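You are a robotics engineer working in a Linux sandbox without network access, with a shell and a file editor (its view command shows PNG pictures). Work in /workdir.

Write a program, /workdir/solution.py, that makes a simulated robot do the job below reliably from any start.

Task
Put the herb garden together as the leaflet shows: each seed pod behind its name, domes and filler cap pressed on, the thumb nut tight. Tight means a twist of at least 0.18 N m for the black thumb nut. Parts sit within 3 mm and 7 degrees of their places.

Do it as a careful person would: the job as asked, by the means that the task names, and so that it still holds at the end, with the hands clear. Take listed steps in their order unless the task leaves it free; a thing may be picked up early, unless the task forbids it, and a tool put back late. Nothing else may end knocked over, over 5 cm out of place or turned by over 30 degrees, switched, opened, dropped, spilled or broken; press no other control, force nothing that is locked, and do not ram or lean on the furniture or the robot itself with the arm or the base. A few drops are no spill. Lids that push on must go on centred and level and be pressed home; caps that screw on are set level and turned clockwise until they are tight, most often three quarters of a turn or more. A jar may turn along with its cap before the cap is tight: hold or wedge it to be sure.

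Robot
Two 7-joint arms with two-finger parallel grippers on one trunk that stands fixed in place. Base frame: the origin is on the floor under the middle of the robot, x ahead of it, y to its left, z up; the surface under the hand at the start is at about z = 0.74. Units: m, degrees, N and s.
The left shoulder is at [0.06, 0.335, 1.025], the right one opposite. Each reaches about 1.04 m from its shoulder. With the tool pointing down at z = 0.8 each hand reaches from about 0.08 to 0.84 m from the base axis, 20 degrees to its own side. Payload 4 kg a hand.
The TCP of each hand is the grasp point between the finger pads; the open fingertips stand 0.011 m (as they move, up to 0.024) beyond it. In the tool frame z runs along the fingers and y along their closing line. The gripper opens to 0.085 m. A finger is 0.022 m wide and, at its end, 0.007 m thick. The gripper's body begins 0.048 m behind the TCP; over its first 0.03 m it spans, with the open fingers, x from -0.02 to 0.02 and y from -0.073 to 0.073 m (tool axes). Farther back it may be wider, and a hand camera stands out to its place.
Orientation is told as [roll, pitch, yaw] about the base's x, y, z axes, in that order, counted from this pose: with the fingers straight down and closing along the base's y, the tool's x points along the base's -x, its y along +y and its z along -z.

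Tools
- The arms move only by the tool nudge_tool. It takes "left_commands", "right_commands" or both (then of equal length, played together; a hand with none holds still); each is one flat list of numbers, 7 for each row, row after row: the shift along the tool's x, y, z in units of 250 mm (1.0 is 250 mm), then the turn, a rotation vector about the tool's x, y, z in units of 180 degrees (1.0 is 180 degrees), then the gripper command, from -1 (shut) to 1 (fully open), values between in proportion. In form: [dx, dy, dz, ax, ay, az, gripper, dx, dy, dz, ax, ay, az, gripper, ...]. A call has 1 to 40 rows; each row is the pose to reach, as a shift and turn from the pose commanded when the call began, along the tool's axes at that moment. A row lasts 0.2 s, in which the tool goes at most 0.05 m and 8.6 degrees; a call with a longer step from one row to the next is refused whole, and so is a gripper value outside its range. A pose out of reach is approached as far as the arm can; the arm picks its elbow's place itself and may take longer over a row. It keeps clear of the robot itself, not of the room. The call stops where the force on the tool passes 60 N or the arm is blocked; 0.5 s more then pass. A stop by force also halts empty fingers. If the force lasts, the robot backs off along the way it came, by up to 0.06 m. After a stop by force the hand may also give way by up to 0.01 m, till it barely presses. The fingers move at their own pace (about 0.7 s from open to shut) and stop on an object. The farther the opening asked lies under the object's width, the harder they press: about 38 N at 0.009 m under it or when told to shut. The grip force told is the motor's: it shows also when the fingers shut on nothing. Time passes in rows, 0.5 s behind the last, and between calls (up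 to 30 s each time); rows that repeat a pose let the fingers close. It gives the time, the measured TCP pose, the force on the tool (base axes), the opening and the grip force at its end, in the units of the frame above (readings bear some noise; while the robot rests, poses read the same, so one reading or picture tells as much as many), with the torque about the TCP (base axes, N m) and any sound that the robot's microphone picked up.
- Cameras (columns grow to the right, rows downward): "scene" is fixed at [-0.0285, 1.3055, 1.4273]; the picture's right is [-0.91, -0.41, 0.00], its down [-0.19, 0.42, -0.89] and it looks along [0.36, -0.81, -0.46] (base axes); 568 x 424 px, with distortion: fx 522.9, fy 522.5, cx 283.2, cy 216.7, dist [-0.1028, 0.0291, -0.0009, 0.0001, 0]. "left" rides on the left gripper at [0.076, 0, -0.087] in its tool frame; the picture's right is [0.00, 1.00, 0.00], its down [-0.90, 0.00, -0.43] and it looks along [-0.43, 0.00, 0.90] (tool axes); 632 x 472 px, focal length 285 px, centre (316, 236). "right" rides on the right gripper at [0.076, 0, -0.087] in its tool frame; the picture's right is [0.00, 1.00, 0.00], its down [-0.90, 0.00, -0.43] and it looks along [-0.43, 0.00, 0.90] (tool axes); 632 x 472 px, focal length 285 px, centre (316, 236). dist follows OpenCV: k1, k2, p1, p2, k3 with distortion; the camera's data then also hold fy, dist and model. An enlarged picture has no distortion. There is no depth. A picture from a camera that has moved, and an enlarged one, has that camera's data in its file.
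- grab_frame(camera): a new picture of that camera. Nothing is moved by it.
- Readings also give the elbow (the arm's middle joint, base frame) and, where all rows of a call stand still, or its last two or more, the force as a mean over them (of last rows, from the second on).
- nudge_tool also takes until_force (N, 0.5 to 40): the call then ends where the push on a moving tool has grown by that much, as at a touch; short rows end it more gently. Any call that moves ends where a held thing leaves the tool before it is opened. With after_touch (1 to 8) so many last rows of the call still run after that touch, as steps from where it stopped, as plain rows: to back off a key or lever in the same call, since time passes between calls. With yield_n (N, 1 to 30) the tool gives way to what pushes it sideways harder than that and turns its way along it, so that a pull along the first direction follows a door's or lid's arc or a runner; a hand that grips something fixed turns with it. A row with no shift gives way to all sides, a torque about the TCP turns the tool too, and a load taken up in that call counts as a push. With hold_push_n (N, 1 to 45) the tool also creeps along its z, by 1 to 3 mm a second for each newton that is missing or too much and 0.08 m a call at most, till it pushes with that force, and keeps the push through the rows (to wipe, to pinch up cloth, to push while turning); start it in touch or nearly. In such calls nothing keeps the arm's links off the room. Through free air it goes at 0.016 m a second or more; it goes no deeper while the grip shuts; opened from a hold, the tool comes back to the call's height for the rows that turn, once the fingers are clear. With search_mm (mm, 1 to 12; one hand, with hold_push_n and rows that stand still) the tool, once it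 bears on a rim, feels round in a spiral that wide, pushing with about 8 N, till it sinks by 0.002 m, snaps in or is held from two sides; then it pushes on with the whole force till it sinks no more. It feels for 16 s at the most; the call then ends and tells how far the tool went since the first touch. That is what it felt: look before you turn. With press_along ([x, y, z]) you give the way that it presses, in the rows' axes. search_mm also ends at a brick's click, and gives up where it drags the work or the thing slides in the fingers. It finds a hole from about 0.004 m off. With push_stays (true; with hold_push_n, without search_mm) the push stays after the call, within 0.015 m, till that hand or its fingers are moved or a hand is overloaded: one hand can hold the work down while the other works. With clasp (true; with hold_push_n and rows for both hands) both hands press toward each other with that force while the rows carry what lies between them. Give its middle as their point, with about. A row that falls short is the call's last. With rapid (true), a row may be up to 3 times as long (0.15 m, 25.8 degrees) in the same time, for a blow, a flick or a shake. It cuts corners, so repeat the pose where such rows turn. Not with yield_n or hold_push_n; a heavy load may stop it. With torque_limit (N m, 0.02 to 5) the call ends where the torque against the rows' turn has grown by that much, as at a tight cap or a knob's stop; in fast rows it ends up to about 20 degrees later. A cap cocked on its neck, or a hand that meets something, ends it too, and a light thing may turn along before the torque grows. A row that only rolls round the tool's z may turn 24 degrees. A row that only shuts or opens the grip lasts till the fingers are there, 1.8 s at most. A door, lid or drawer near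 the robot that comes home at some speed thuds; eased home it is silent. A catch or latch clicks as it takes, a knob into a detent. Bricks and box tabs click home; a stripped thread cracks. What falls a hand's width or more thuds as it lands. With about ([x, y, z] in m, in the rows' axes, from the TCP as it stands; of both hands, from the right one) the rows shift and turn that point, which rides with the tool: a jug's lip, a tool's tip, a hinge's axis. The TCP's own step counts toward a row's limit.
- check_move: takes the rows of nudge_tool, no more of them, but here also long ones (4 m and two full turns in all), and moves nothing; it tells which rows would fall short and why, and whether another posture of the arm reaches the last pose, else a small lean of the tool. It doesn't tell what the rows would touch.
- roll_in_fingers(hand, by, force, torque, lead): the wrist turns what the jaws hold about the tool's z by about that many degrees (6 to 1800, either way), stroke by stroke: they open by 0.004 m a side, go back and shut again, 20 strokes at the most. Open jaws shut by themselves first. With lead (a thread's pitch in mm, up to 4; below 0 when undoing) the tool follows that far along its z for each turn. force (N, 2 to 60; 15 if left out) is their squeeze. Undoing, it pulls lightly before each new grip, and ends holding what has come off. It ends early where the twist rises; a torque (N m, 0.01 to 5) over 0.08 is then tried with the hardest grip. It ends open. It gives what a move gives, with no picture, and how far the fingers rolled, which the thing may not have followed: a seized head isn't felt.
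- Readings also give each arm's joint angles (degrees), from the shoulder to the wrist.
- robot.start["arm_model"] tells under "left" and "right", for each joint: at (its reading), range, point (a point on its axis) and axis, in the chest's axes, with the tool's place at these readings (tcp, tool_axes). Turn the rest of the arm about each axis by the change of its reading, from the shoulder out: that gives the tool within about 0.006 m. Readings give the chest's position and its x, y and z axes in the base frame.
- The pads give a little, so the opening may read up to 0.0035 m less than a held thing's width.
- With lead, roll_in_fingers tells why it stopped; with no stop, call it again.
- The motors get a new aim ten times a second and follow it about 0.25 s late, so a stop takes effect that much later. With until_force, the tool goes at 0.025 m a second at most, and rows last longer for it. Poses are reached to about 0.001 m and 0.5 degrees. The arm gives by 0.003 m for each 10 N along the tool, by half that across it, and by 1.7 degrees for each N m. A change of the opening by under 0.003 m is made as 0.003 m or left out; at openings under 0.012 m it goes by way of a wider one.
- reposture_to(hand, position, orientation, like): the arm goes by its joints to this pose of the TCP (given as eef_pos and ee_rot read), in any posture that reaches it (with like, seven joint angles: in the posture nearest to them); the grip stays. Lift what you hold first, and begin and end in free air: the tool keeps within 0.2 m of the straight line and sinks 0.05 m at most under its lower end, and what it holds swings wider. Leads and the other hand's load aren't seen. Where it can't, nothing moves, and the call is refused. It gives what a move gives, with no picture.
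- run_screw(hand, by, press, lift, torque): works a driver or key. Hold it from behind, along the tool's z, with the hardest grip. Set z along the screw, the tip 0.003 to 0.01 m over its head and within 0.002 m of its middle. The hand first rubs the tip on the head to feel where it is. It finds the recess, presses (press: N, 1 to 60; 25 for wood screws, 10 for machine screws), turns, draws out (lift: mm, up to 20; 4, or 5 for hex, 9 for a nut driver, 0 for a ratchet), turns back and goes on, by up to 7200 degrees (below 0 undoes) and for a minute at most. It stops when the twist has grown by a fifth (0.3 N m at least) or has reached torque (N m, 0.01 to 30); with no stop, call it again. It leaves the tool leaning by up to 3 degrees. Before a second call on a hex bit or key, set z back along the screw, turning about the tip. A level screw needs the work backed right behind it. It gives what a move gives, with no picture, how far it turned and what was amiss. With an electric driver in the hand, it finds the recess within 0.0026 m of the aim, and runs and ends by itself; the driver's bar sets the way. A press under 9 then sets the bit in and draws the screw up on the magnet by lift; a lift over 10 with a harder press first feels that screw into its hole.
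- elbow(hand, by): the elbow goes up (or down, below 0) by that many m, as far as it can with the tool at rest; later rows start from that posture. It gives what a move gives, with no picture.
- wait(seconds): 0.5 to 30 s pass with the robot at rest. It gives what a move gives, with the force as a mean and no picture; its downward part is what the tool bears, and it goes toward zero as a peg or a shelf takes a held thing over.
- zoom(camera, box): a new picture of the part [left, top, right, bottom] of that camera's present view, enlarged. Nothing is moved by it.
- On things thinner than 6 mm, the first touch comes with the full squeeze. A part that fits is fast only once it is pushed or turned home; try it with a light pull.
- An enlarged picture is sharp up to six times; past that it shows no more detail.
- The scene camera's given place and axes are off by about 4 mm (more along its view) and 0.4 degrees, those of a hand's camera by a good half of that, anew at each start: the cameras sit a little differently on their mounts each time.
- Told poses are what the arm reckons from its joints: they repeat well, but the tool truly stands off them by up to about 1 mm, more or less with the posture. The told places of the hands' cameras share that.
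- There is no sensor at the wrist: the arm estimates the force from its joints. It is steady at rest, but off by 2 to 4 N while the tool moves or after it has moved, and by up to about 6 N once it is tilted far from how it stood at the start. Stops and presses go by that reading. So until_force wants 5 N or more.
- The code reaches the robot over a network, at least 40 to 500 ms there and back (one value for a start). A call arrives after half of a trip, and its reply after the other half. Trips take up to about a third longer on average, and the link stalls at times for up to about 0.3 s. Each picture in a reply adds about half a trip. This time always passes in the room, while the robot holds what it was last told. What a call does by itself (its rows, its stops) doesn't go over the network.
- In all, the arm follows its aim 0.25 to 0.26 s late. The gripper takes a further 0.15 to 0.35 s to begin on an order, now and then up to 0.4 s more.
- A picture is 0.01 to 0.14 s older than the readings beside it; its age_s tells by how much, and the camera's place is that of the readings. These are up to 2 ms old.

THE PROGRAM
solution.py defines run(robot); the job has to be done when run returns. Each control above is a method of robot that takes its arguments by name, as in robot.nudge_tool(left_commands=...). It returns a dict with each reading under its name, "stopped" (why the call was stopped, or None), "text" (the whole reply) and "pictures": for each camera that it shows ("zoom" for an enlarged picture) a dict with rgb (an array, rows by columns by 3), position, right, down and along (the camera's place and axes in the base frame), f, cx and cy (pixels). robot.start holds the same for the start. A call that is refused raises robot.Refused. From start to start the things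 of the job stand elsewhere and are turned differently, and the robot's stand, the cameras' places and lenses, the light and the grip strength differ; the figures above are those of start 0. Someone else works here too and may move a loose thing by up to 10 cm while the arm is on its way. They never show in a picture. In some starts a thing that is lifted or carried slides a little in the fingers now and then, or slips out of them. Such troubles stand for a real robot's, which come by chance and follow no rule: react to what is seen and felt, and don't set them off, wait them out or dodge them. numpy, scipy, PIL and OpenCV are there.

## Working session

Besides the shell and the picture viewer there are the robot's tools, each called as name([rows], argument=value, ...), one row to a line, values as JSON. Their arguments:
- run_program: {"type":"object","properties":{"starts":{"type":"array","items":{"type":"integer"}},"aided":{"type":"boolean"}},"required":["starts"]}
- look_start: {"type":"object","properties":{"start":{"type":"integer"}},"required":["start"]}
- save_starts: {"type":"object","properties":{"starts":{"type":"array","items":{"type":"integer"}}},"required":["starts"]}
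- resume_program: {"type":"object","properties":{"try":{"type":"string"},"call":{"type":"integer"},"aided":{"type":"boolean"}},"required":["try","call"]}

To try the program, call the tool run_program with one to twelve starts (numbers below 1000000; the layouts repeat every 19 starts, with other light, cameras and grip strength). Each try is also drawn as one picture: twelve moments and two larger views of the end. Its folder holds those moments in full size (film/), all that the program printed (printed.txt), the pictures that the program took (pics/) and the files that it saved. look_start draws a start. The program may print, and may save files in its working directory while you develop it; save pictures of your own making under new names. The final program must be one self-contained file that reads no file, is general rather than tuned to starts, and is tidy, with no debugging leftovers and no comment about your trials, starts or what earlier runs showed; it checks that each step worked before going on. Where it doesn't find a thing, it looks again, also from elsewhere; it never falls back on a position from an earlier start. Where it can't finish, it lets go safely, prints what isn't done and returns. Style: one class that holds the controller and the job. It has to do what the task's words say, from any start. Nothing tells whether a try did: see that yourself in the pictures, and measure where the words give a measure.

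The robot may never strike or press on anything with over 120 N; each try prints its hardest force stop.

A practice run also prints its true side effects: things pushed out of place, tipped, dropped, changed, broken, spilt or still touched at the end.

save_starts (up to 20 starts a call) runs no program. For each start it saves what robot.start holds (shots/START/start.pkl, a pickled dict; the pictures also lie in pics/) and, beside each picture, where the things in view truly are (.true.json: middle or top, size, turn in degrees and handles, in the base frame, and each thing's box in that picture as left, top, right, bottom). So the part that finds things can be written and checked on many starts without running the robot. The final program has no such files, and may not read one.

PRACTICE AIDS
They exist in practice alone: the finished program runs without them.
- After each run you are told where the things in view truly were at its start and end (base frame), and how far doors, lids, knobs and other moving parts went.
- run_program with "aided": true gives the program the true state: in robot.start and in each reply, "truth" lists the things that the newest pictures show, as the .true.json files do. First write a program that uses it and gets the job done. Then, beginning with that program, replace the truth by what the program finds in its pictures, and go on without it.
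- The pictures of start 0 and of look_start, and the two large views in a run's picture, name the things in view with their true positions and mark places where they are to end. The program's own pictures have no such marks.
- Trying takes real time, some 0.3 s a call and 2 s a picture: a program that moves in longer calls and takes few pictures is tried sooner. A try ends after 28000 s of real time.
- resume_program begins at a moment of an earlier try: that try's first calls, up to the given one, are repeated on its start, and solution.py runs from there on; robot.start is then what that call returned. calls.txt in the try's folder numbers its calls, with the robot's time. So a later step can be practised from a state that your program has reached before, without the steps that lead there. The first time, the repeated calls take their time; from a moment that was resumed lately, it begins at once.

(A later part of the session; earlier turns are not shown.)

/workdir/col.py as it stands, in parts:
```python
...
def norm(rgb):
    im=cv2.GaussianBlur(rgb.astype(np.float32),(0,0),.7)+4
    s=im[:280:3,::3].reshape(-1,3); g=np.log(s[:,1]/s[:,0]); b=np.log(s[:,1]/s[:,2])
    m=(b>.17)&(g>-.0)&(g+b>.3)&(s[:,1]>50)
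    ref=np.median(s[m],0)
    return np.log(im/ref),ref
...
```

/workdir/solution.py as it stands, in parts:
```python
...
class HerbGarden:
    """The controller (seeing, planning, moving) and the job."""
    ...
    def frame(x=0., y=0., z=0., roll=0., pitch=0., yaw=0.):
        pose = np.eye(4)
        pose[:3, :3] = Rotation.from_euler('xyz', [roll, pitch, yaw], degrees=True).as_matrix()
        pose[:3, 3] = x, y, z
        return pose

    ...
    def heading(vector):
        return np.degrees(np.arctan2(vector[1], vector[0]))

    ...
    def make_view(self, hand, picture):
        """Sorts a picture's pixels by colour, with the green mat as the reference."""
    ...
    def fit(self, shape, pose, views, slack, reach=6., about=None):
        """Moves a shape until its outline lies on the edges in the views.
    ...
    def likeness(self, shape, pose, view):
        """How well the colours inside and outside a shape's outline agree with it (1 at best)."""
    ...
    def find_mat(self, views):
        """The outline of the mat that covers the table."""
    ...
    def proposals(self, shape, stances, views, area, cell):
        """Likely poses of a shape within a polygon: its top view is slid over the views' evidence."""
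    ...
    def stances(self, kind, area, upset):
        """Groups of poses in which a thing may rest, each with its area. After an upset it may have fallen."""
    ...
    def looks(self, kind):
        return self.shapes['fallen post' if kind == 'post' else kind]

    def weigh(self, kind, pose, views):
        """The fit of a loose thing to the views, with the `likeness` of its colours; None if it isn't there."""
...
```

```bash
cd /workdir && ls runs/042_start109/pics | head -40 | tr '\n' ' '; cat src/b_see.py
```

```text
000_left.json 000_left.png 000_right.json 000_right.png 000_scene.json 000_scene.png 001_left.json 001_left.png 002_right.json 002_right.png 007_right.json 007_right.png 009_right.json 009_right.png 012_right.json 012_right.png 014_right.json 014_right.png 018_left.json 018_left.png 020_left.json 020_left.png 023_left.json 023_left.png 025_left.json 025_left.png 028_left.json 028_left.png 030_left.json 030_left.png 033_left.json 033_left.png 035_left.json 035_left.png 039_right.json 039_right.png 042_right.json 042_right.png 044_right.json 044_right.png     # ---------------------------------------------------------------- seeing

    @staticmethod
    def project(view, points):
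        local = (points - view.pose[:3, 3]) @ view.pose[:3, :3]
        return view.centre + view.focal * local[..., :2] / np.maximum(local[..., 2:], 5)

    @staticmethod
    def classes_at(view, pixels):
        rows, columns = view.classes.shape
        u = np.clip(np.rint(pixels[..., 0]), 0, columns - 1).astype(int)
        v = np.clip(np.rint(pixels[..., 1]), 0, rows - 1).astype(int)
        return view.classes[v, u]

    def make_view(self, hand, picture):
        """Sorts a picture's pixels by colour, with the green mat as the reference."""
        rgb = cv2.GaussianBlur(picture['rgb'].astype(np.float32), (0, 0), .7) + 4
        sample = np.log(rgb[::4, ::4].reshape(-1, 3))
        red, blue = (sample[:, 1:2] - sample[:, ::2]).T
        mat = sample[(blue > .17) & (red > 0) & (red + blue > .3) & (sample[:, 1] > 3.9)]
        if len(mat) > 3000 or hand not in self.mat_colour:
            self.mat_colour[hand] = np.median(mat, axis=0)
        ratio = np.log(rgb) - self.mat_colour[hand]
        light = ratio.mean(axis=2)
        a, b = ratio[..., 0] - ratio[..., 1] - .16, ratio[..., 2] - ratio[..., 1] - .17
        chroma, hue = np.hypot(a, b), np.degrees(np.arctan2(b, a))

        def tinted(middle, spread, least, most=9.):
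            return (abs((hue - middle + 180) % 360 - 180) < spread) & (chroma > least) & (chroma < most)

        lit = light > -1
        rules = {
            MAT: tinted(-133, 28, .13, .42) & (light > -1.3),
            PALE: (chroma < .13) & (light > -.3) | (chroma < .18) & (light > 0) & (a > -.04),
            BLACK: (light < -1.3) | (light < -.03) & (chroma < .14) | (light < -.8) & (a > -.08),
            BROWN: tinted(-35, 40, .13) & (light < -.1),
            WOOD: tinted(-55, 18, .25, .68) & lit,
            CLEAR: (b - a > .08) & (chroma < .4) & (light > .1),
            BLUE: tinted(133, 25, .3), PURPLE: tinted(56, 22, .25) & lit,
            RED: tinted(-5, 20, .4) & lit, ORANGE: tinted(-54, 16, .62) & lit,
            YELLOW: tinted(-83, 12, .45) & lit, GREEN: tinted(-128, 20, .42) & lit}
        classes = np.full(light.shape, SEEN, np.uint16)
        for colour, mask in rules.items():
            classes[mask] |= colour
        classes[[0, 1, -2, -1]] = classes[:, [0, 1, -2, -1]] = 0
        grey = rgb.mean(axis=2)
        told = np.eye(4)
        told[:3] = np.column_stack([picture['right'], picture['down'], picture['along'],
                                    1000 * np.asarray(picture['position'])])
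        view = Record(hand=hand, told=told, pose=told @ self.mount[hand], tool=self.tool(hand),
                      focal=picture['f'], centre=np.array([picture['cx'], picture['cy']]) - .5,
                      classes=classes,
                      shades=np.dstack([grey, 1.5 * (rgb[..., 0] - rgb[..., 1]),
                                        1.5 * (rgb[..., 2] - rgb[..., 1])]))
        for box in self.hand_boxes(self.gap(hand))[:11]:
            corners = np.array(list(product(*box.T)))
            self.blank(view, self.apply(view.tool, corners), SEEN, 0)
        return view

    def blank(self, view, corners, colours, new_class):
        """Gives the pixels of these colours inside a body's outline another class."""
        distance = (corners - view.pose[:3, 3]) @ view.pose[:3, 2]
        if distance.max() > 5:
            mask = np.zeros(view.classes.shape, np.uint8)
            hull = cv2.convexHull(np.rint(self.project(view, corners)).astype(np.int32))
            cv2.fillConvexPoly(mask, hull, 1)
            cv2.polylines(mask, [hull], True, 1, int(3 * view.focal / max(distance.mean(), 60)) + 2)
            view.classes[(mask > 0) & (view.classes & colours > 0)] = new_class

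    def without(self, view, parts, by_colour=False):
        """A copy of a view in which these parts count neither for nor against anything."""
        view = Record(**{**vars(view), 'classes': view.classes.copy()})
        for part in parts:
            for body in self.shapes[part.kind]:
                colours = body.colours if by_colour and body.colours else SEEN
                self.blank(view, self.apply(part.pose, body.corners), colours, COVERED)
        return view

    def outline(self, shape, pose, view, spacing=2.5):
        """Points on a shape's outline in a view, their outward normals and the colours inside."""
        eye = view.pose[:3, 3]
        loops = []
        for body in shape:
            corners = self.apply(pose, body.corners)
            order = cv2.convexHull(self.project(view, corners).astype(np.float32), returnPoints=False)
            loop = corners[order[:, 0]]
            normals = np.cross(np.roll(loop, -1, axis=0) - loop, loop - eye)
            normals /= np.linalg.norm(normals, axis=1, keepdims=True) + 1e-9
            loops.append((loop, normals))
        rows = []
        for index, (body, (loop, normals)) in enumerate(zip(shape, loops)):
            length = np.linalg.norm(np.roll(loop, -1, axis=0) - loop, axis=1).sum()
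            points, edge = self.resample(loop, np.clip(spacing, length / 160, length / 32))
            underneath = body.on is not None and not body.corners[0, 2]
            keep = np.full(len(points), not underneath or (points[0] - eye) @ pose[:3, 2] > 0)
            for other, (_, walls) in enumerate(loops):
                in_front = other > body.on if body.on is not None else other != index
                if in_front and shape[other].on is None:
                    keep &= ((points - eye) @ walls.T).max(axis=1) > (.4 if other < index else -.2)
            rows.append((points[keep], normals[edge][keep], np.full(keep.sum(), body.colours),
                         np.full(keep.sum(), index)))
        return [np.concatenate(column) for column in zip(*rows)]

    def edges(self, shape, pose, view, reach):
        """Looks across a shape's outline for edges: how far off they are and how strong."""
        points, normals, colours, _ = self.outline(shape, pose, view)
        total = len(points)
        seen = self.classes_at(view, self.project(view, points)) & SEEN > 0
        points, normals, colours = points[seen], normals[seen], colours[seen, None]
        if len(points) < 8:
            return None
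        pixel = np.median((points - view.pose[:3, 3]) @ view.pose[:3, 2]) / view.focal
        step = max(.5 * pixel, reach / 40)
        side = max(2, round(max(1.5 * pixel, 1.) / step))
        count = int(reach / step) + 2 * side + 1
        offsets = step * np.arange(-count, count + 1)
        pixels = self.project(view, points[:, None] + offsets[:, None] * normals[:, None])
        shades = cv2.remap(view.shades, pixels.astype(np.float32), None, cv2.INTER_LINEAR,
                           borderMode=cv2.BORDER_REPLICATE)
        slope = np.linalg.norm(np.roll(shades, -1, axis=1) - np.roll(shades, 1, axis=1), axis=2)
        before, after = np.roll(slope, 1, axis=1), np.roll(slope, -1, axis=1)
        peak = (slope > before) & (slope >= after)
        peak[:, :side + 1] = peak[:, -side - 1:] = False
        offsets = offsets + step * (after - before) / np.maximum(4 * slope - 2 * before - 2 * after, 1e-6) * peak
        classes = self.classes_at(view, pixels)
        inside, outside = np.roll(classes, side, axis=1), np.roll(classes, -side, axis=1)
        fitting = (colours == 0) | (inside & colours > 0) & (outside & colours == 0)
        contrast = slope * max(1., pixel / step) / 2
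        strength = peak * (classes & SEEN > 0) * (.25 + .75 * fitting) * contrast ** 2 / (contrast ** 2 + 40)
        return Record(points=points, normals=normals, offsets=offsets, strength=strength,
                      pixel=pixel, total=total)

    def fit(self, shape, pose, views, slack, reach=6., about=None):
        """Moves a shape until its outline lies on the edges in the views.

        `slack` tells how far it may shift along and turn round the axes of the frame `about`.
        The result's `match` is the share of the visible outline that has found an edge,
        and `sharp` the mean strength of these edges.
        """
        about = self.frame(*pose[:3, 3]) if about is None else about
        slack = np.maximum(slack, 1e-4) * np.r_[1, 1, 1, np.radians([1, 1, 1])]
        axes, change = about[:3, :3], np.zeros(6)
        result = Record(pose=pose)
        for widths in ((reach / 2, reach / 2, reach / 3), (reach / 4, reach / 6, 0), (0, 0, 0)):
            found = [self.edges(shape, result.pose, view, max(3 * widths[0], 3)) for view in views]
            if not any(found):
                return Record(pose=pose, match=0., shown=0., count=0, sharp=0.)
            pivot, step = about[:3, 3] + axes @ change[:3], np.zeros(6)
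            for width in np.repeat(widths, 2):
                stiffness, pull = np.diag(slack ** -2), -change / slack ** 2
                for seen in filter(None, found):
                    sigma = max(width, .45, .7 * seen.pixel)
                    rates = np.hstack([seen.normals @ axes, np.cross(seen.points - pivot, seen.normals) @ axes])
                    near = seen.strength * np.exp(-.5 * ((seen.offsets - (rates @ step)[:, None]) / sigma) ** 2)
                    support = near.sum(axis=1)
                    seen.weight, seen.best = support / (support + .12), near.max(axis=1)
                    seen.target = (near * seen.offsets).sum(axis=1) / (support + 1e-9)
                    trust = seen.weight / max(seen.pixel, .6) ** 2
                    stiffness += rates.T @ (trust[:, None] * rates)
                    pull += rates.T @ (trust * seen.target)
                step = np.linalg.solve(stiffness, pull)
            change += step
            move = self.frame(*change[:3], *np.degrees(change[3:]))
            weights = np.concatenate([seen.weight for seen in found if seen])
            result = Record(pose=about @ move @ np.linalg.inv(about) @ pose,
                            match=np.mean(weights > .5), count=np.sum(weights > .5),
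                            sharp=np.concatenate([seen.best for seen in found if seen]).mean(),
                            shown=max(len(seen.points) / seen.total for seen in found if seen))
        return result

    def fit_around(self, shape, pose, view, slack, spread, step=2, pivot=(0, 0, 0)):
        """The best of the fits begun on a grid round a pose, for shapes with many close edges."""
        starts = [self.shifted(pose, x, y) for x, y in product(np.arange(-spread, spread + 1, step), repeat=2)]
        results = [self.fit(shape, start, [view], slack, 1.25 * step, start @ self.frame(*pivot)) for start in starts]
        return max(results, key=lambda result: result.sharp - np.linalg.norm(result.pose - pose) / (25 * spread + 1))

    def likeness(self, shape, pose, view):
        """How well the colours inside and outside a shape's outline agree with it (1 at best)."""
        points, normals, colours, owner = self.outline(shape, pose, view)
        pixel = np.linalg.norm(points - view.pose[:3, 3], axis=1, keepdims=True) / view.focal
        inside = self.classes_at(view, self.project(view, points - np.clip(2.5 * pixel, 2.5, 5) * normals))
        outside = self.classes_at(view, self.project(view, points + np.clip(2 * pixel, 3.5, 5) * normals))
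        agree = np.where(inside & colours, 1., np.where(inside & MAT, -1., -.3)) - (outside & colours > 0)
        counts = (inside & SEEN > 0) & (colours > 0)
        sums, totals = (np.bincount(owner, values * counts, len(shape)) for values in (agree, 1))
        weights = np.sqrt(totals) * [1 if body.on is None else .5 for body in shape]
        return (weights * sums / (totals + 1)).sum() / (weights.sum() + .5)

    def find_mat(self, views):
        """The outline of the mat that covers the table."""
        cell = 10
        xs, ys = (np.arange(low, high, cell) for low, high in WORKSPACE)
        grid = np.stack([*np.meshgrid(xs, ys), np.full((len(ys), len(xs)), TABLE)], axis=-1)
        seen = np.array([self.classes_at(view, self.project(view, grid)) for view in views])
        green = np.uint8(np.count_nonzero(seen & MAT, axis=0) > np.count_nonzero(seen, axis=0) / 2)
        count, labels = cv2.connectedComponents(cv2.morphologyEx(green, cv2.MORPH_OPEN, np.ones((3, 3))))
        if count < 2:
            raise self.Setback('the mat was not found')
        largest = labels == 1 + np.bincount(labels.ravel())[1:].argmax()
        return cv2.convexHull(np.float32(grid[largest][:, :2]))[:, 0]

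    def proposals(self, shape, stances, views, area, cell):
        """Likely poses of a shape within a polygon: its top view is slid over the views' evidence."""
        border = max(abs(body.corners[:, :2]).max() for body in shape) + 20
        corner = area.min(axis=0) - border
        xs, ys = (np.arange(low, high, cell) for low, high in zip(corner, area.max(axis=0) + border))
        grid = np.stack([*np.meshgrid(xs, ys, indexing='ij'), np.zeros((len(xs), len(ys)))], axis=-1)
        allowed = np.zeros(grid.shape[:2], np.uint8)
        cv2.fillConvexPoly(allowed, np.int32((area - corner)[:, ::-1] / cell), 1)
        above = Record(pose=self.frame(0, 0, 5000, 180), focal=5000., centre=np.zeros(2))
        classes, evidence = {}, {}

        def plan(level, colours):
            if level not in classes:
                classes[level] = np.array([self.classes_at(view, self.project(view, grid + (0, 0, level)))
                                           for view in views])
            if (level, colours) not in evidence:
                seen = classes[level]
                votes = np.where(seen & colours, 1., np.where(seen & MAT, -1., -.4 * (seen & SEEN > 0)))
                evidence[level, colours] = np.float32(votes.sum(axis=0) / ((seen > 0).sum(axis=0) + .3))
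            return evidence[level, colours]

        scores = []
        for stance in stances:
            points, normals, colours, _ = self.outline(shape, stance, above, cell)
            levels = TABLE + np.rint((points[:, 2] - TABLE) / (2 * cell)) * 2 * cell
            half = int(abs(points[:, :2]).max() / cell) + 3
            score = np.zeros(grid.shape[:2], np.float32)
            for level, colour in set(zip(levels[colours > 0], colours[colours > 0])):
                chosen = (levels == level) & (colours == colour)
                kernel = np.zeros((2 * half + 1,) * 2, np.float32)
                for offset, vote in ((-.75 * cell, .6), (1.5 * cell, -.4)):
                    cells = np.rint((points + offset * normals)[chosen, :2] / cell).astype(int) + half
                    np.add.at(kernel, tuple(cells.T), vote / (colours > 0).sum())
                score += cv2.filter2D(plan(level, colour), -1, kernel, borderType=cv2.BORDER_CONSTANT)
            scores.append(score * allowed)
        scores, poses = np.array(scores), []
        while len(poses) < 5 and scores.max() > .15:
            best, i, j = np.unravel_index(scores.argmax(), scores.shape)
            poses.append(self.shifted(stances[best], xs[i], ys[j]))
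            alike = [np.trace(stance[:3, :3].T @ stances[best][:3, :3]) > 2.5 for stance in stances]
            scores[alike, max(i - 5, 0):i + 6, max(j - 5, 0):j + 6] = 0
        return poses
```

```bash
cd /workdir && python - <<'EOF'
import glob,cv2,numpy as np
fs=sorted(f for f in glob.glob('runs/042_start109/pics/*.png') if 'scene' not in f)[2:14]
print(fs)
ims=[cv2.resize(cv2.imread(f),(474,354),interpolation=cv2.INTER_AREA) for f in fs]
cv2.imwrite('v/m1.png',np.vstack([np.hstack(ims[i:i+4]) for i in range(0,12,4)]))
EOF
```

```text
['runs/042_start109/pics/001_left.png', 'runs/042_start109/pics/002_right.png', 'runs/042_start109/pics/007_right.png', 'runs/042_start109/pics/009_right.png', 'runs/042_start109/pics/012_right.png', 'runs/042_start109/pics/014_right.png', 'runs/042_start109/pics/018_left.png', 'runs/042_start109/pics/020_left.png', 'runs/042_start109/pics/023_left.png', 'runs/042_start109/pics/025_left.png', 'runs/042_start109/pics/028_left.png', 'runs/042_start109/pics/030_left.png']
```

View /workdir/v/m1.png

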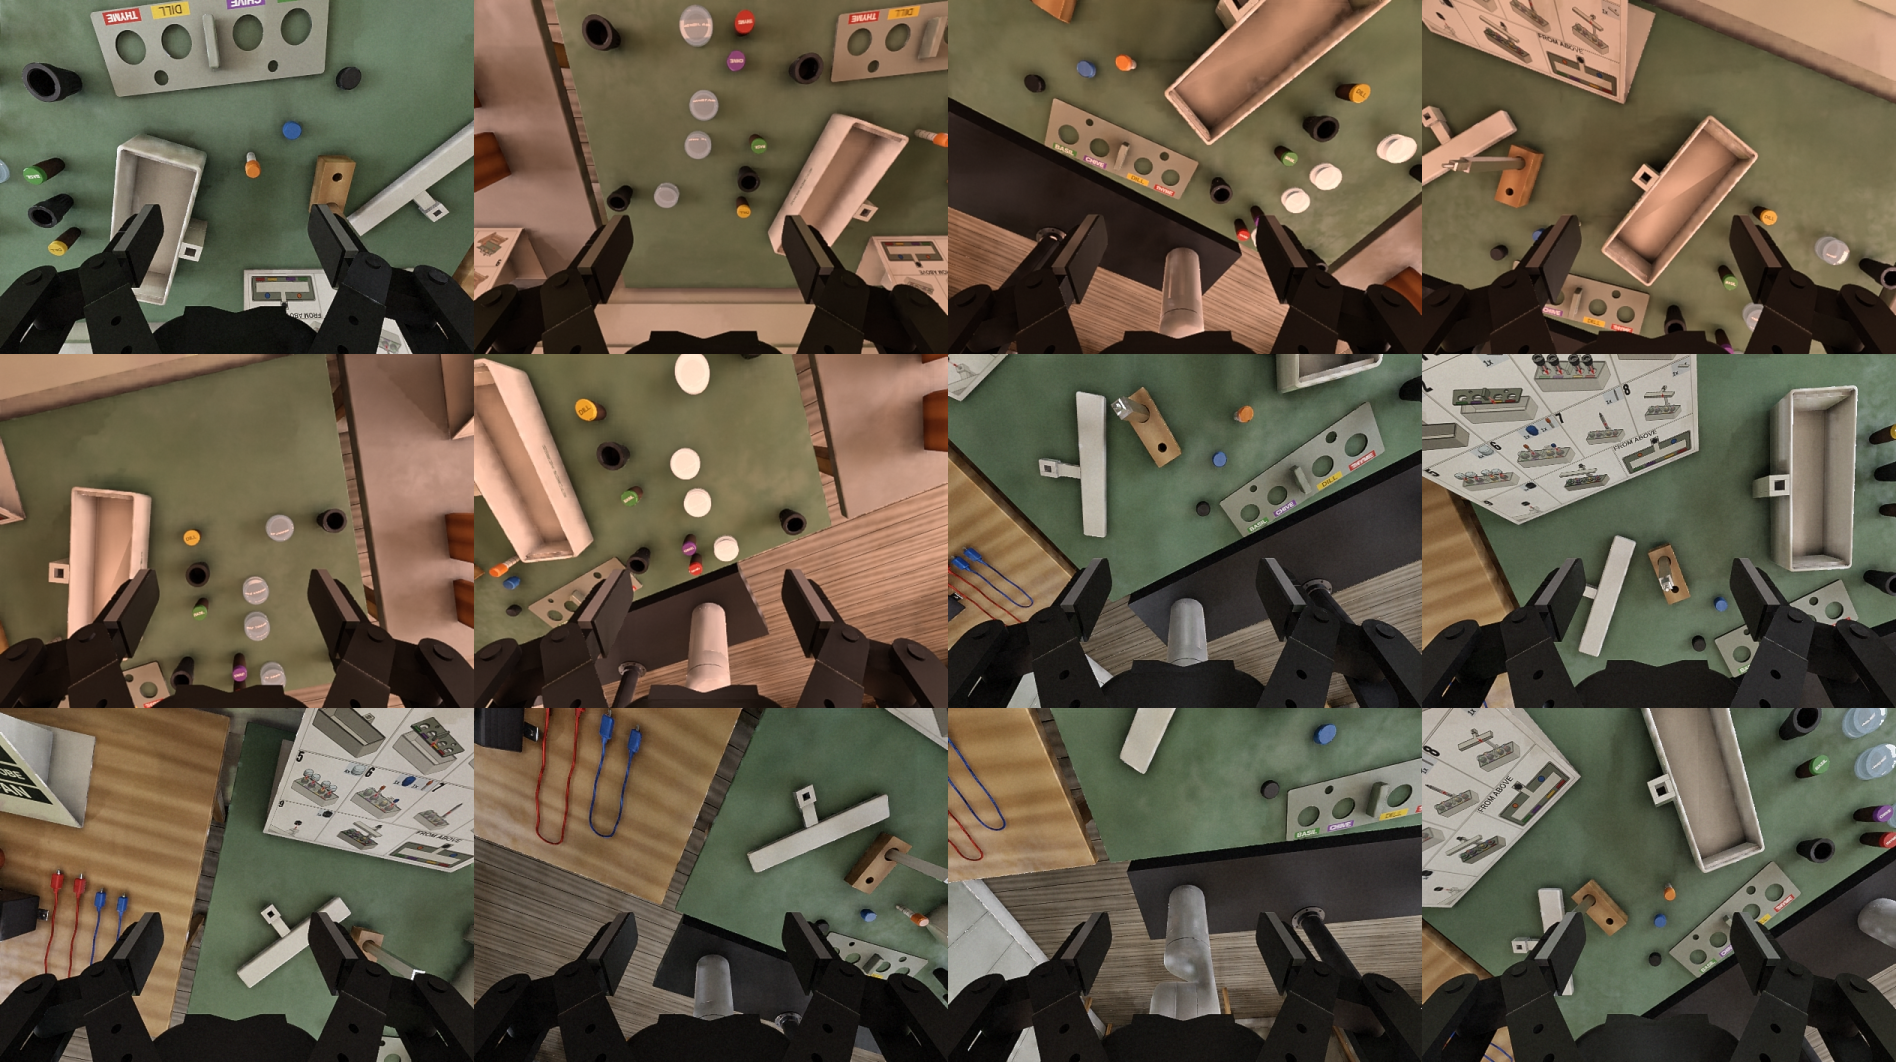

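```bash
cd /workdir && cat runs/042_start109/pics/007_right.json | head -40 | tr -d ' \n'; echo; cat > rp.py <<'EOF'
import sys,glob,json,cv2,numpy as np,importlib.util
def load(f='solution.py'):
    sp=importlib.util.spec_from_file_location('sol',f); m=importlib.util.module_from_spec(sp); sp.loader.exec_module(m); return m
class R: start={}
def views(m,g,folder,a=2,b=12):
    out=[]
    for f in sorted(f for f in glob.glob(folder+'/pics/*.png') if 'scene' not in f)[a:b]:
        j=json.load(open(f[:-4]+'.json')); hand='left' if 'left' in f else 'right'
        pic=dict(j,rgb=cv2.imread(f)[:,:,::-1]); 
        told=np.eye(4); told[:3]=np.column_stack([j['right'],j['down'],j['along'],1000*np.array(j['position'])])
        tool=told@np.linalg.inv(m.CAMERA); g.tool=lambda h,t=tool:t; g.gap=lambda h:85
        v=g.make_view(hand,pic); v.rgb=pic['rgb']; v.f=f; out.append(v)
    return out
def paint(m,v):
    im=np.zeros(v.classes.shape+(3,),np.uint8); im[v.classes&m.SEEN>0]=(90,0,90)
    for c,col in((m.MAT,(0,110,0)),(m.BLACK,(40,40,40)),(m.BROWN,(20,60,110)),(m.WOOD,(80,160,200)),(m.PALE,(255,255,255)),(m.CLEAR,(255,220,150)),(m.BLUE,(255,0,0)),(m.PURPLE,(255,0,200)),(m.RED,(0,0,255)),(m.ORANGE,(0,128,255)),(m.YELLOW,(0,255,255)),(m.GREEN,(0,255,0))):
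        im[v.classes&c>0]=col
    return im
EOF
cat > t50.py <<'EOF'
from rp import *
m=load(); g=m.HerbGarden(R); V=views(m,g,'runs/042_start109')
g.mat=g.find_mat(V); print(g.mat.min(0),g.mat.max(0),g.mat_colour)
true=g.frame(264,-57,740,yaw=-84)
for st,area in g.stances('deck',g.mat,False):
    for p in g.proposals(g.looks('deck'),st,V,area,7):
        w=g.weigh('deck',p,V); print(p[:2,3],round(g.heading(p[:3,0])),w and (w.likeness,w.match))
for v in V:
    r=g.fit(g.shapes['deck'],true,[v],(10,10,3,0,0,5),14); print(v.f[-13:],round(r.shown,2),round(r.match,2),r.shown and round(g.likeness(g.shapes['deck'],r.pose,v),2))
ims=[cv2.resize(paint(m,v),(474,354),interpolation=cv2.INTER_NEAREST) for v in V[:8]]
cv2.imwrite('v/m1.png',np.vstack([np.hstack(ims[i:i+4]) for i in range(0,8,4)]))
EOF
python t50.py
```

```text
{"position":[0.4632,-0.0897,1.1861],"right":[0.5199,-0.8543,-0.0002],"down":[-0.7697,-0.4685,0.4337],"along":[-0.3705,-0.2253,-0.9011],"f":284.8,"cx":316.0,"cy":236.0,"age_s":0.044}
[200.  20.] [760. 490.] {'left': array([4.399899 , 4.565932 , 4.3223524], dtype=float32), 'right': array([4.5505614, 4.748657 , 4.0134683], dtype=float32)}
[519.01541333 304.01541333] -40 None
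/001_left.png 0.82 0.99 0.75
002_right.png 0.54 0.92 -0.22
007_right.png 1.0 0.92 -0.17
009_right.png 0.06 0.95 0.0
012_right.png 0.0 0.0 0.0
014_right.png 0.11 0.73 0.45
/018_left.png 1.0 0.97 0.57
/020_left.png 0.11 0.92 0.92
/023_left.png 0.0 0.0 0.0
/025_left.png 0.24 1.0 0.73
```

View /workdir/v/m1.png

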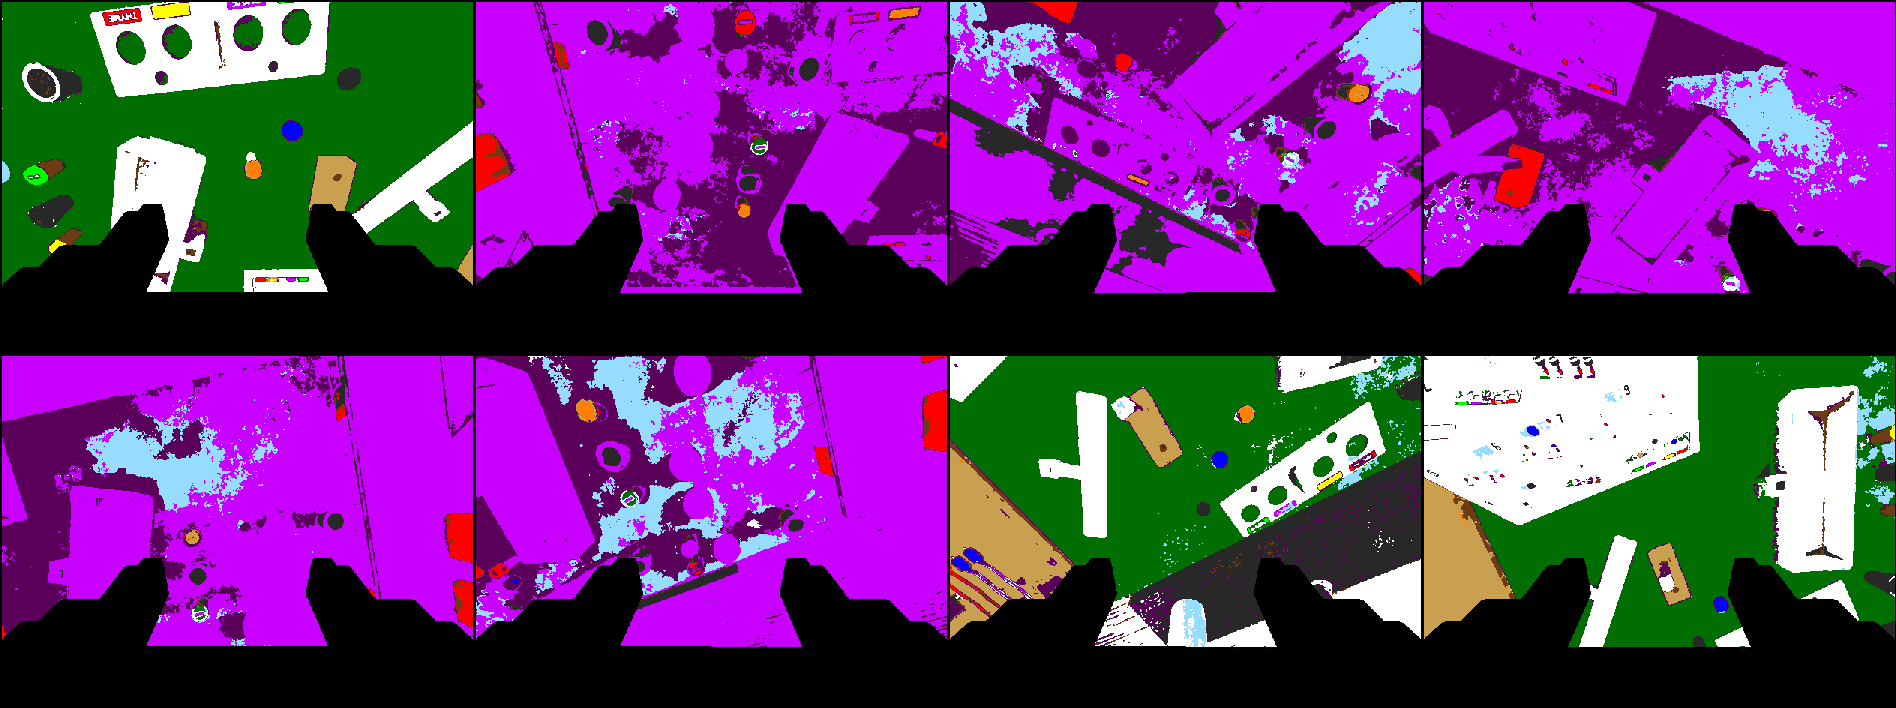

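save_starts(starts=[1000,1001,1002,1003,1004,1005,1006,1007,1008,1009,1010,1011,1012,1013,1014,1015,1016,1017,1018,1019])

```text
shots/1000: start.pkl, pics/000_scene.true.json, pics/000_right.true.json, pics/000_left.true.json
shots/1001: start.pkl, pics/000_scene.true.json, pics/000_right.true.json, pics/000_left.true.json
shots/1002: start.pkl, pics/000_scene.true.json, pics/000_right.true.json, pics/000_left.true.json
shots/1003: start.pkl, pics/000_scene.true.json, pics/000_right.true.json, pics/000_left.true.json
shots/1004: start.pkl, pics/000_scene.true.json, pics/000_right.true.json, pics/000_left.true.json
shots/1005: start.pkl, pics/000_scene.true.json, pics/000_right.true.json, pics/000_left.true.json
shots/1006: start.pkl, pics/000_scene.true.json, pics/000_right.true.json, pics/000_left.true.json
shots/1007: start.pkl, pics/000_scene.true.json, pics/000_right.true.json, pics/000_left.true.json
shots/1008: start.pkl, pics/000_scene.true.json, pics/000_right.true.json, pics/000_left.true.json
shots/1009: start.pkl, pics/000_scene.true.json, pics/000_right.true.json, pics/000_left.true.json
shots/1010: start.pkl, pics/000_scene.true.json, pics/000_right.true.json, pics/000_left.true.json
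shots/1011: start.pkl, pics/000_scene.true.json, pics/000_right.true.json, pics/000_left.true.json
shots/1012: start.pkl, pics/000_scene.true.json, pics/000_right.true.json, pics/000_left.true.json
shots/1013: start.pkl, pics/000_scene.true.json, pics/000_right.true.json, pics/000_left.true.json
shots/1014: start.pkl, pics/000_scene.true.json, pics/000_right.true.json, pics/000_left.true.json
shots/1015: start.pkl, pics/000_scene.true.json, pics/000_right.true.json, pics/000_left.true.json
shots/1016: start.pkl, pics/000_scene.true.json, pics/000_right.true.json, pics/000_left.true.json
shots/1017: start.pkl, pics/000_scene.true.json, pics/000_right.true.json, pics/000_left.true.json
shots/1018: start.pkl, pics/000_scene.true.json, pics/000_right.true.json, pics/000_left.true.json
shots/1019: start.pkl, pics/000_scene.true.json, pics/000_right.true.json, pics/000_left.true.json
```

```bash
cd /workdir; ls shots | tr '\n' ' '; ls shots/1000 shots/1000/pics; head -c 900 shots/1000/pics/000_left.true.json
```

```text
0 1 10 1000 1001 1002 1003 1004 1005 1006 1007 1008 1009 1010 1011 1012 1013 1014 1015 1016 1017 1018 1019 11 12 13 14 15 16 17 18 2 3 4 5 6 7 8 9 shots/1000:
pics
start.pkl

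shots/1000/pics:
000_left.json
000_left.png
000_left.true.json
000_right.json
000_right.png
000_right.true.json
000_scene.json
000_scene.png
000_scene.true.json
{"time_s": 0.0, "things": [{"name": "herb trough", "centre": [0.607, 0.059, 0.776], "size": [0.33, 0.157, 0.072], "yaw": -5.0, "tilt": 0, "foot_top_z": [0.74, 0.812], "box": [15, 79, 229, 356]}, {"name": "grey planter deck", "centre": [0.33, 0.095, 0.755], "size": [0.316, 0.106, 0.03], "yaw": -83.0, "tilt": 0, "foot_top_z": [0.74, 0.77], "box": [0, 0, 299, 44]}, {"name": "net basket", "centre": [0.497, -0.436, 0.768], "size": [0.047, 0.047, 0.056], "yaw": 41.0, "tilt": 0, "foot_top_z": [0.74, 0.796]}, {"name": "green basil pod", "centre": [0.63, -0.086, 0.767], "size": [0.03, 0.03, 0.054], "yaw": -113.0, "tilt": 0, "foot_top_z": [0.74, 0.794], "box": [20, 236, 70, 273]}, {"name": "net basket", "centre": [0.49, -0.111, 0.768], "size": [0.047, 0.047, 0.056], "yaw": -106.0, "tilt": 0, "foot_top_z": [0.74, 0.796], "box": [0, 122, 15, 151]}, {"name": "purple chive pod", "centre": [0.306, -0.1
```

save_starts(starts=[1020,1021,1022,1023,1024,1025,1026,1027,1028,1029,1030,1031,1032,1033,1034,1035,1036,1037,1038,1039])

```text
shots/1020: start.pkl, pics/000_scene.true.json, pics/000_right.true.json, pics/000_left.true.json
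shots/1021: start.pkl, pics/000_scene.true.json, pics/000_right.true.json, pics/000_left.true.json
shots/1022: start.pkl, pics/000_scene.true.json, pics/000_right.true.json, pics/000_left.true.json
shots/1023: start.pkl, pics/000_scene.true.json, pics/000_right.true.json, pics/000_left.true.json
shots/1024: start.pkl, pics/000_scene.true.json, pics/000_right.true.json, pics/000_left.true.json
shots/1025: start.pkl, pics/000_scene.true.json, pics/000_right.true.json, pics/000_left.true.json
shots/1026: start.pkl, pics/000_scene.true.json, pics/000_right.true.json, pics/000_left.true.json
shots/1027: start.pkl, pics/000_scene.true.json, pics/000_right.true.json, pics/000_left.true.json
shots/1028: start.pkl, pics/000_scene.true.json, pics/000_right.true.json, pics/000_left.true.json
shots/1029: start.pkl, pics/000_scene.true.json, pics/000_right.true.json, pics/000_left.true.json
shots/1030: start.pkl, pics/000_scene.true.json, pics/000_right.true.json, pics/000_left.true.json
shots/1031: start.pkl, pics/000_scene.true.json, pics/000_right.true.json, pics/000_left.true.json
shots/1032: start.pkl, pics/000_scene.true.json, pics/000_right.true.json, pics/000_left.true.json
shots/1033: start.pkl, pics/000_scene.true.json, pics/000_right.true.json, pics/000_left.true.json
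shots/1034: start.pkl, pics/000_scene.true.json, pics/000_right.true.json, pics/000_left.true.json
shots/1035: start.pkl, pics/000_scene.true.json, pics/000_right.true.json, pics/000_left.true.json
shots/1036: start.pkl, pics/000_scene.true.json, pics/000_right.true.json, pics/000_left.true.json
shots/1037: start.pkl, pics/000_scene.true.json, pics/000_right.true.json, pics/000_left.true.json
shots/1038: start.pkl, pics/000_scene.true.json, pics/000_right.true.json, pics/000_left.true.json
shots/1039: start.pkl, pics/000_scene.true.json, pics/000_right.true.json, pics/000_left.true.json
```

save_starts(starts=[1040,1041,1042,1043,1044,1045,1046,1047,1048,1049,1050,1051,1052,1053,1054,1055,1056,1057,1058,1059])

```text
shots/1040: start.pkl, pics/000_scene.true.json, pics/000_right.true.json, pics/000_left.true.json
shots/1041: start.pkl, pics/000_scene.true.json, pics/000_right.true.json, pics/000_left.true.json
shots/1042: start.pkl, pics/000_scene.true.json, pics/000_right.true.json, pics/000_left.true.json
shots/1043: start.pkl, pics/000_scene.true.json, pics/000_right.true.json, pics/000_left.true.json
shots/1044: start.pkl, pics/000_scene.true.json, pics/000_right.true.json, pics/000_left.true.json
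shots/1045: start.pkl, pics/000_scene.true.json, pics/000_right.true.json, pics/000_left.true.json
shots/1046: start.pkl, pics/000_scene.true.json, pics/000_right.true.json, pics/000_left.true.json
shots/1047: start.pkl, pics/000_scene.true.json, pics/000_right.true.json, pics/000_left.true.json
shots/1048: start.pkl, pics/000_scene.true.json, pics/000_right.true.json, pics/000_left.true.json
shots/1049: start.pkl, pics/000_scene.true.json, pics/000_right.true.json, pics/000_left.true.json
shots/1050: start.pkl, pics/000_scene.true.json, pics/000_right.true.json, pics/000_left.true.json
shots/1051: start.pkl, pics/000_scene.true.json, pics/000_right.true.json, pics/000_left.true.json
shots/1052: start.pkl, pics/000_scene.true.json, pics/000_right.true.json, pics/000_left.true.json
shots/1053: start.pkl, pics/000_scene.true.json, pics/000_right.true.json, pics/000_left.true.json
shots/1054: start.pkl, pics/000_scene.true.json, pics/000_right.true.json, pics/000_left.true.json
shots/1055: start.pkl, pics/000_scene.true.json, pics/000_right.true.json, pics/000_left.true.json
shots/1056: start.pkl, pics/000_scene.true.json, pics/000_right.true.json, pics/000_left.true.json
shots/1057: start.pkl, pics/000_scene.true.json, pics/000_right.true.json, pics/000_left.true.json
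shots/1058: start.pkl, pics/000_scene.true.json, pics/000_right.true.json, pics/000_left.true.json
shots/1059: start.pkl, pics/000_scene.true.json, pics/000_right.true.json, pics/000_left.true.json
```

save_starts(starts=[1060,1061,1062,1063,1064,1065,1066,1067,1068,1069,1070,1071,1072,1073,1074,1075,1076,1077,1078,1079])

```text
shots/1060: start.pkl, pics/000_scene.true.json, pics/000_right.true.json, pics/000_left.true.json
shots/1061: start.pkl, pics/000_scene.true.json, pics/000_right.true.json, pics/000_left.true.json
shots/1062: start.pkl, pics/000_scene.true.json, pics/000_right.true.json, pics/000_left.true.json
shots/1063: start.pkl, pics/000_scene.true.json, pics/000_right.true.json, pics/000_left.true.json
shots/1064: start.pkl, pics/000_scene.true.json, pics/000_right.true.json, pics/000_left.true.json
shots/1065: start.pkl, pics/000_scene.true.json, pics/000_right.true.json, pics/000_left.true.json
shots/1066: start.pkl, pics/000_scene.true.json, pics/000_right.true.json, pics/000_left.true.json
shots/1067: start.pkl, pics/000_scene.true.json, pics/000_right.true.json, pics/000_left.true.json
shots/1068: start.pkl, pics/000_scene.true.json, pics/000_right.true.json, pics/000_left.true.json
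shots/1069: start.pkl, pics/000_scene.true.json, pics/000_right.true.json, pics/000_left.true.json
shots/1070: start.pkl, pics/000_scene.true.json, pics/000_right.true.json, pics/000_left.true.json
shots/1071: start.pkl, pics/000_scene.true.json, pics/000_right.true.json, pics/000_left.true.json
shots/1072: start.pkl, pics/000_scene.true.json, pics/000_right.true.json, pics/000_left.true.json
shots/1073: start.pkl, pics/000_scene.true.json, pics/000_right.true.json, pics/000_left.true.json
shots/1074: start.pkl, pics/000_scene.true.json, pics/000_right.true.json, pics/000_left.true.json
shots/1075: start.pkl, pics/000_scene.true.json, pics/000_right.true.json, pics/000_left.true.json
shots/1076: start.pkl, pics/000_scene.true.json, pics/000_right.true.json, pics/000_left.true.json
shots/1077: start.pkl, pics/000_scene.true.json, pics/000_right.true.json, pics/000_left.true.json
shots/1078: start.pkl, pics/000_scene.true.json, pics/000_right.true.json, pics/000_left.true.json
shots/1079: start.pkl, pics/000_scene.true.json, pics/000_right.true.json, pics/000_left.true.json
```

save_starts(starts=[1080,1081,1082,1083,1084,1085,1086,1087,1088,1089,1090,1091,1092,1093,1094,1095,1096,1097,1098,1099])

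```text
shots/1080: start.pkl, pics/000_scene.true.json, pics/000_right.true.json, pics/000_left.true.json
shots/1081: start.pkl, pics/000_scene.true.json, pics/000_right.true.json, pics/000_left.true.json
shots/1082: start.pkl, pics/000_scene.true.json, pics/000_right.true.json, pics/000_left.true.json
shots/1083: start.pkl, pics/000_scene.true.json, pics/000_right.true.json, pics/000_left.true.json
shots/1084: start.pkl, pics/000_scene.true.json, pics/000_right.true.json, pics/000_left.true.json
shots/1085: start.pkl, pics/000_scene.true.json, pics/000_right.true.json, pics/000_left.true.json
shots/1086: start.pkl, pics/000_scene.true.json, pics/000_right.true.json, pics/000_left.true.json
shots/1087: start.pkl, pics/000_scene.true.json, pics/000_right.true.json, pics/000_left.true.json
shots/1088: start.pkl, pics/000_scene.true.json, pics/000_right.true.json, pics/000_left.true.json
shots/1089: start.pkl, pics/000_scene.true.json, pics/000_right.true.json, pics/000_left.true.json
shots/1090: start.pkl, pics/000_scene.true.json, pics/000_right.true.json, pics/000_left.true.json
shots/1091: start.pkl, pics/000_scene.true.json, pics/000_right.true.json, pics/000_left.true.json
shots/1092: start.pkl, pics/000_scene.true.json, pics/000_right.true.json, pics/000_left.true.json
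shots/1093: start.pkl, pics/000_scene.true.json, pics/000_right.true.json, pics/000_left.true.json
shots/1094: start.pkl, pics/000_scene.true.json, pics/000_right.true.json, pics/000_left.true.json
shots/1095: start.pkl, pics/000_scene.true.json, pics/000_right.true.json, pics/000_left.true.json
shots/1096: start.pkl, pics/000_scene.true.json, pics/000_right.true.json, pics/000_left.true.json
shots/1097: start.pkl, pics/000_scene.true.json, pics/000_right.true.json, pics/000_left.true.json
shots/1098: start.pkl, pics/000_scene.true.json, pics/000_right.true.json, pics/000_left.true.json
shots/1099: start.pkl, pics/000_scene.true.json, pics/000_right.true.json, pics/000_left.true.json
```

```bash
cd /workdir && cat > t51.py <<'EOF'
import glob,cv2,numpy as np,re,pickle
F={}
for f in glob.glob('shots/*/pics/000_[lr]*.png')+glob.glob('runs/*/pics/000_[lr]*.png'):
    if f.startswith('runs') and f[5:8] not in('021','025','026','027','042','020','019','018','017','015','016'): continue
    F[(int(re.search(r'(\d+)/pics',f)[1]),f.split('_')[-1][0])]=f
rows=[]
for k,f in sorted(F.items()):
    rgb=cv2.GaussianBlur(cv2.imread(f)[:,:,::-1].astype(np.float32),(0,0),.7)+4
    s=np.log(rgb[::4,::4].reshape(-1,3)); t=s[:,1:2]-s[:,::2]; red,blue=t.T
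    o=s[(blue>.17)&(red>0)&(red+blue>.3)&(s[:,1]>3.9)]; old=np.median(o,axis=0) if len(o) else np.zeros(3)
    s=s[s[:,1]>3.9]; t=s[:,1:2]-s[:,::2]; gr=t.sum(1)
    t0=np.median(t[gr>np.percentile(gr,70)],axis=0); t1=t0
    for _ in range(3):
        near=np.linalg.norm(t-t1,axis=1)<.12; t1=np.median(t[near],axis=0)
    new=np.median(s[near],axis=0)
    rows.append((k,f,t0,t1,new,old,near.sum()))
T=np.array([r[3] for r in rows]); print(len(rows),'red',np.percentile(T[:,0],[0,1,5,50,95,99,100]).round(2),'blue',np.percentile(T[:,1],[0,1,5,50,95,99,100]).round(2),'sum',np.percentile(T.sum(1),[0,1,5,50,95,99,100]).round(2))
print('G',np.percentile([r[4][1] for r in rows],[0,1,5,50,95,99,100]).round(2),'n',np.percentile([r[6] for r in rows],[0,1,5,50]))
print('seed off',np.percentile([np.linalg.norm(r[2]-r[3]) for r in rows],[50,95,99,100]).round(3))
d=np.array([np.linalg.norm((r[4][1]-r[4][::2])-(r[5][1]-r[5][::2])) for r in rows]); print('old-new',np.percentile(d,[50,90,95,99,100]).round(3))
for i in np.argsort(-d)[:12]: print(rows[i][0],rows[i][3].round(2),(rows[i][5][1]-rows[i][5][::2]).round(2),rows[i][6])
pickle.dump(rows,open('v/casts.pkl','wb'))
EOF
python t51.py
```

```text
406 red [-0.09  0.05  0.07  0.13  0.2   0.24  0.3 ] blue [0.12 0.16 0.19 0.26 0.31 0.33 0.38] sum [0.25 0.3  0.33 0.39 0.45 0.47 0.5 ]
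G [4.3  4.5  4.59 4.78 4.99 5.04 5.19] n [4941.   5531.15 6254.   8004.5 ]
seed off [0.021 0.041 0.055 0.068]
old-new [0.003 0.008 0.016 0.039 0.477]
(109, 'r') [-0.09  0.34] [0.2  0.73] 7721
(32, 'l') [0.3  0.12] [0.31 0.22] 9350
(1096, 'r') [0.19 0.15] [0.18 0.19] 7614
(1088, 'r') [0.22 0.14] [0.21 0.18] 8395
(1085, 'r') [0.24 0.16] [0.24 0.2 ] 8274
(91, 'r') [0.13 0.16] [0.14 0.2 ] 8268
(16, 'r') [0.03 0.26] [0.03 0.3 ] 9499
(1036, 'l') [0.19 0.14] [0.21 0.18] 6935
(1040, 'r') [0.18 0.17] [0.18 0.2 ] 7827
(35, 'r') [0.13 0.17] [0.14 0.2 ] 8036
(57, 'r') [0.09 0.22] [0.09 0.23] 8875
(104, 'r') [0.19 0.16] [0.19 0.19] 9185
```

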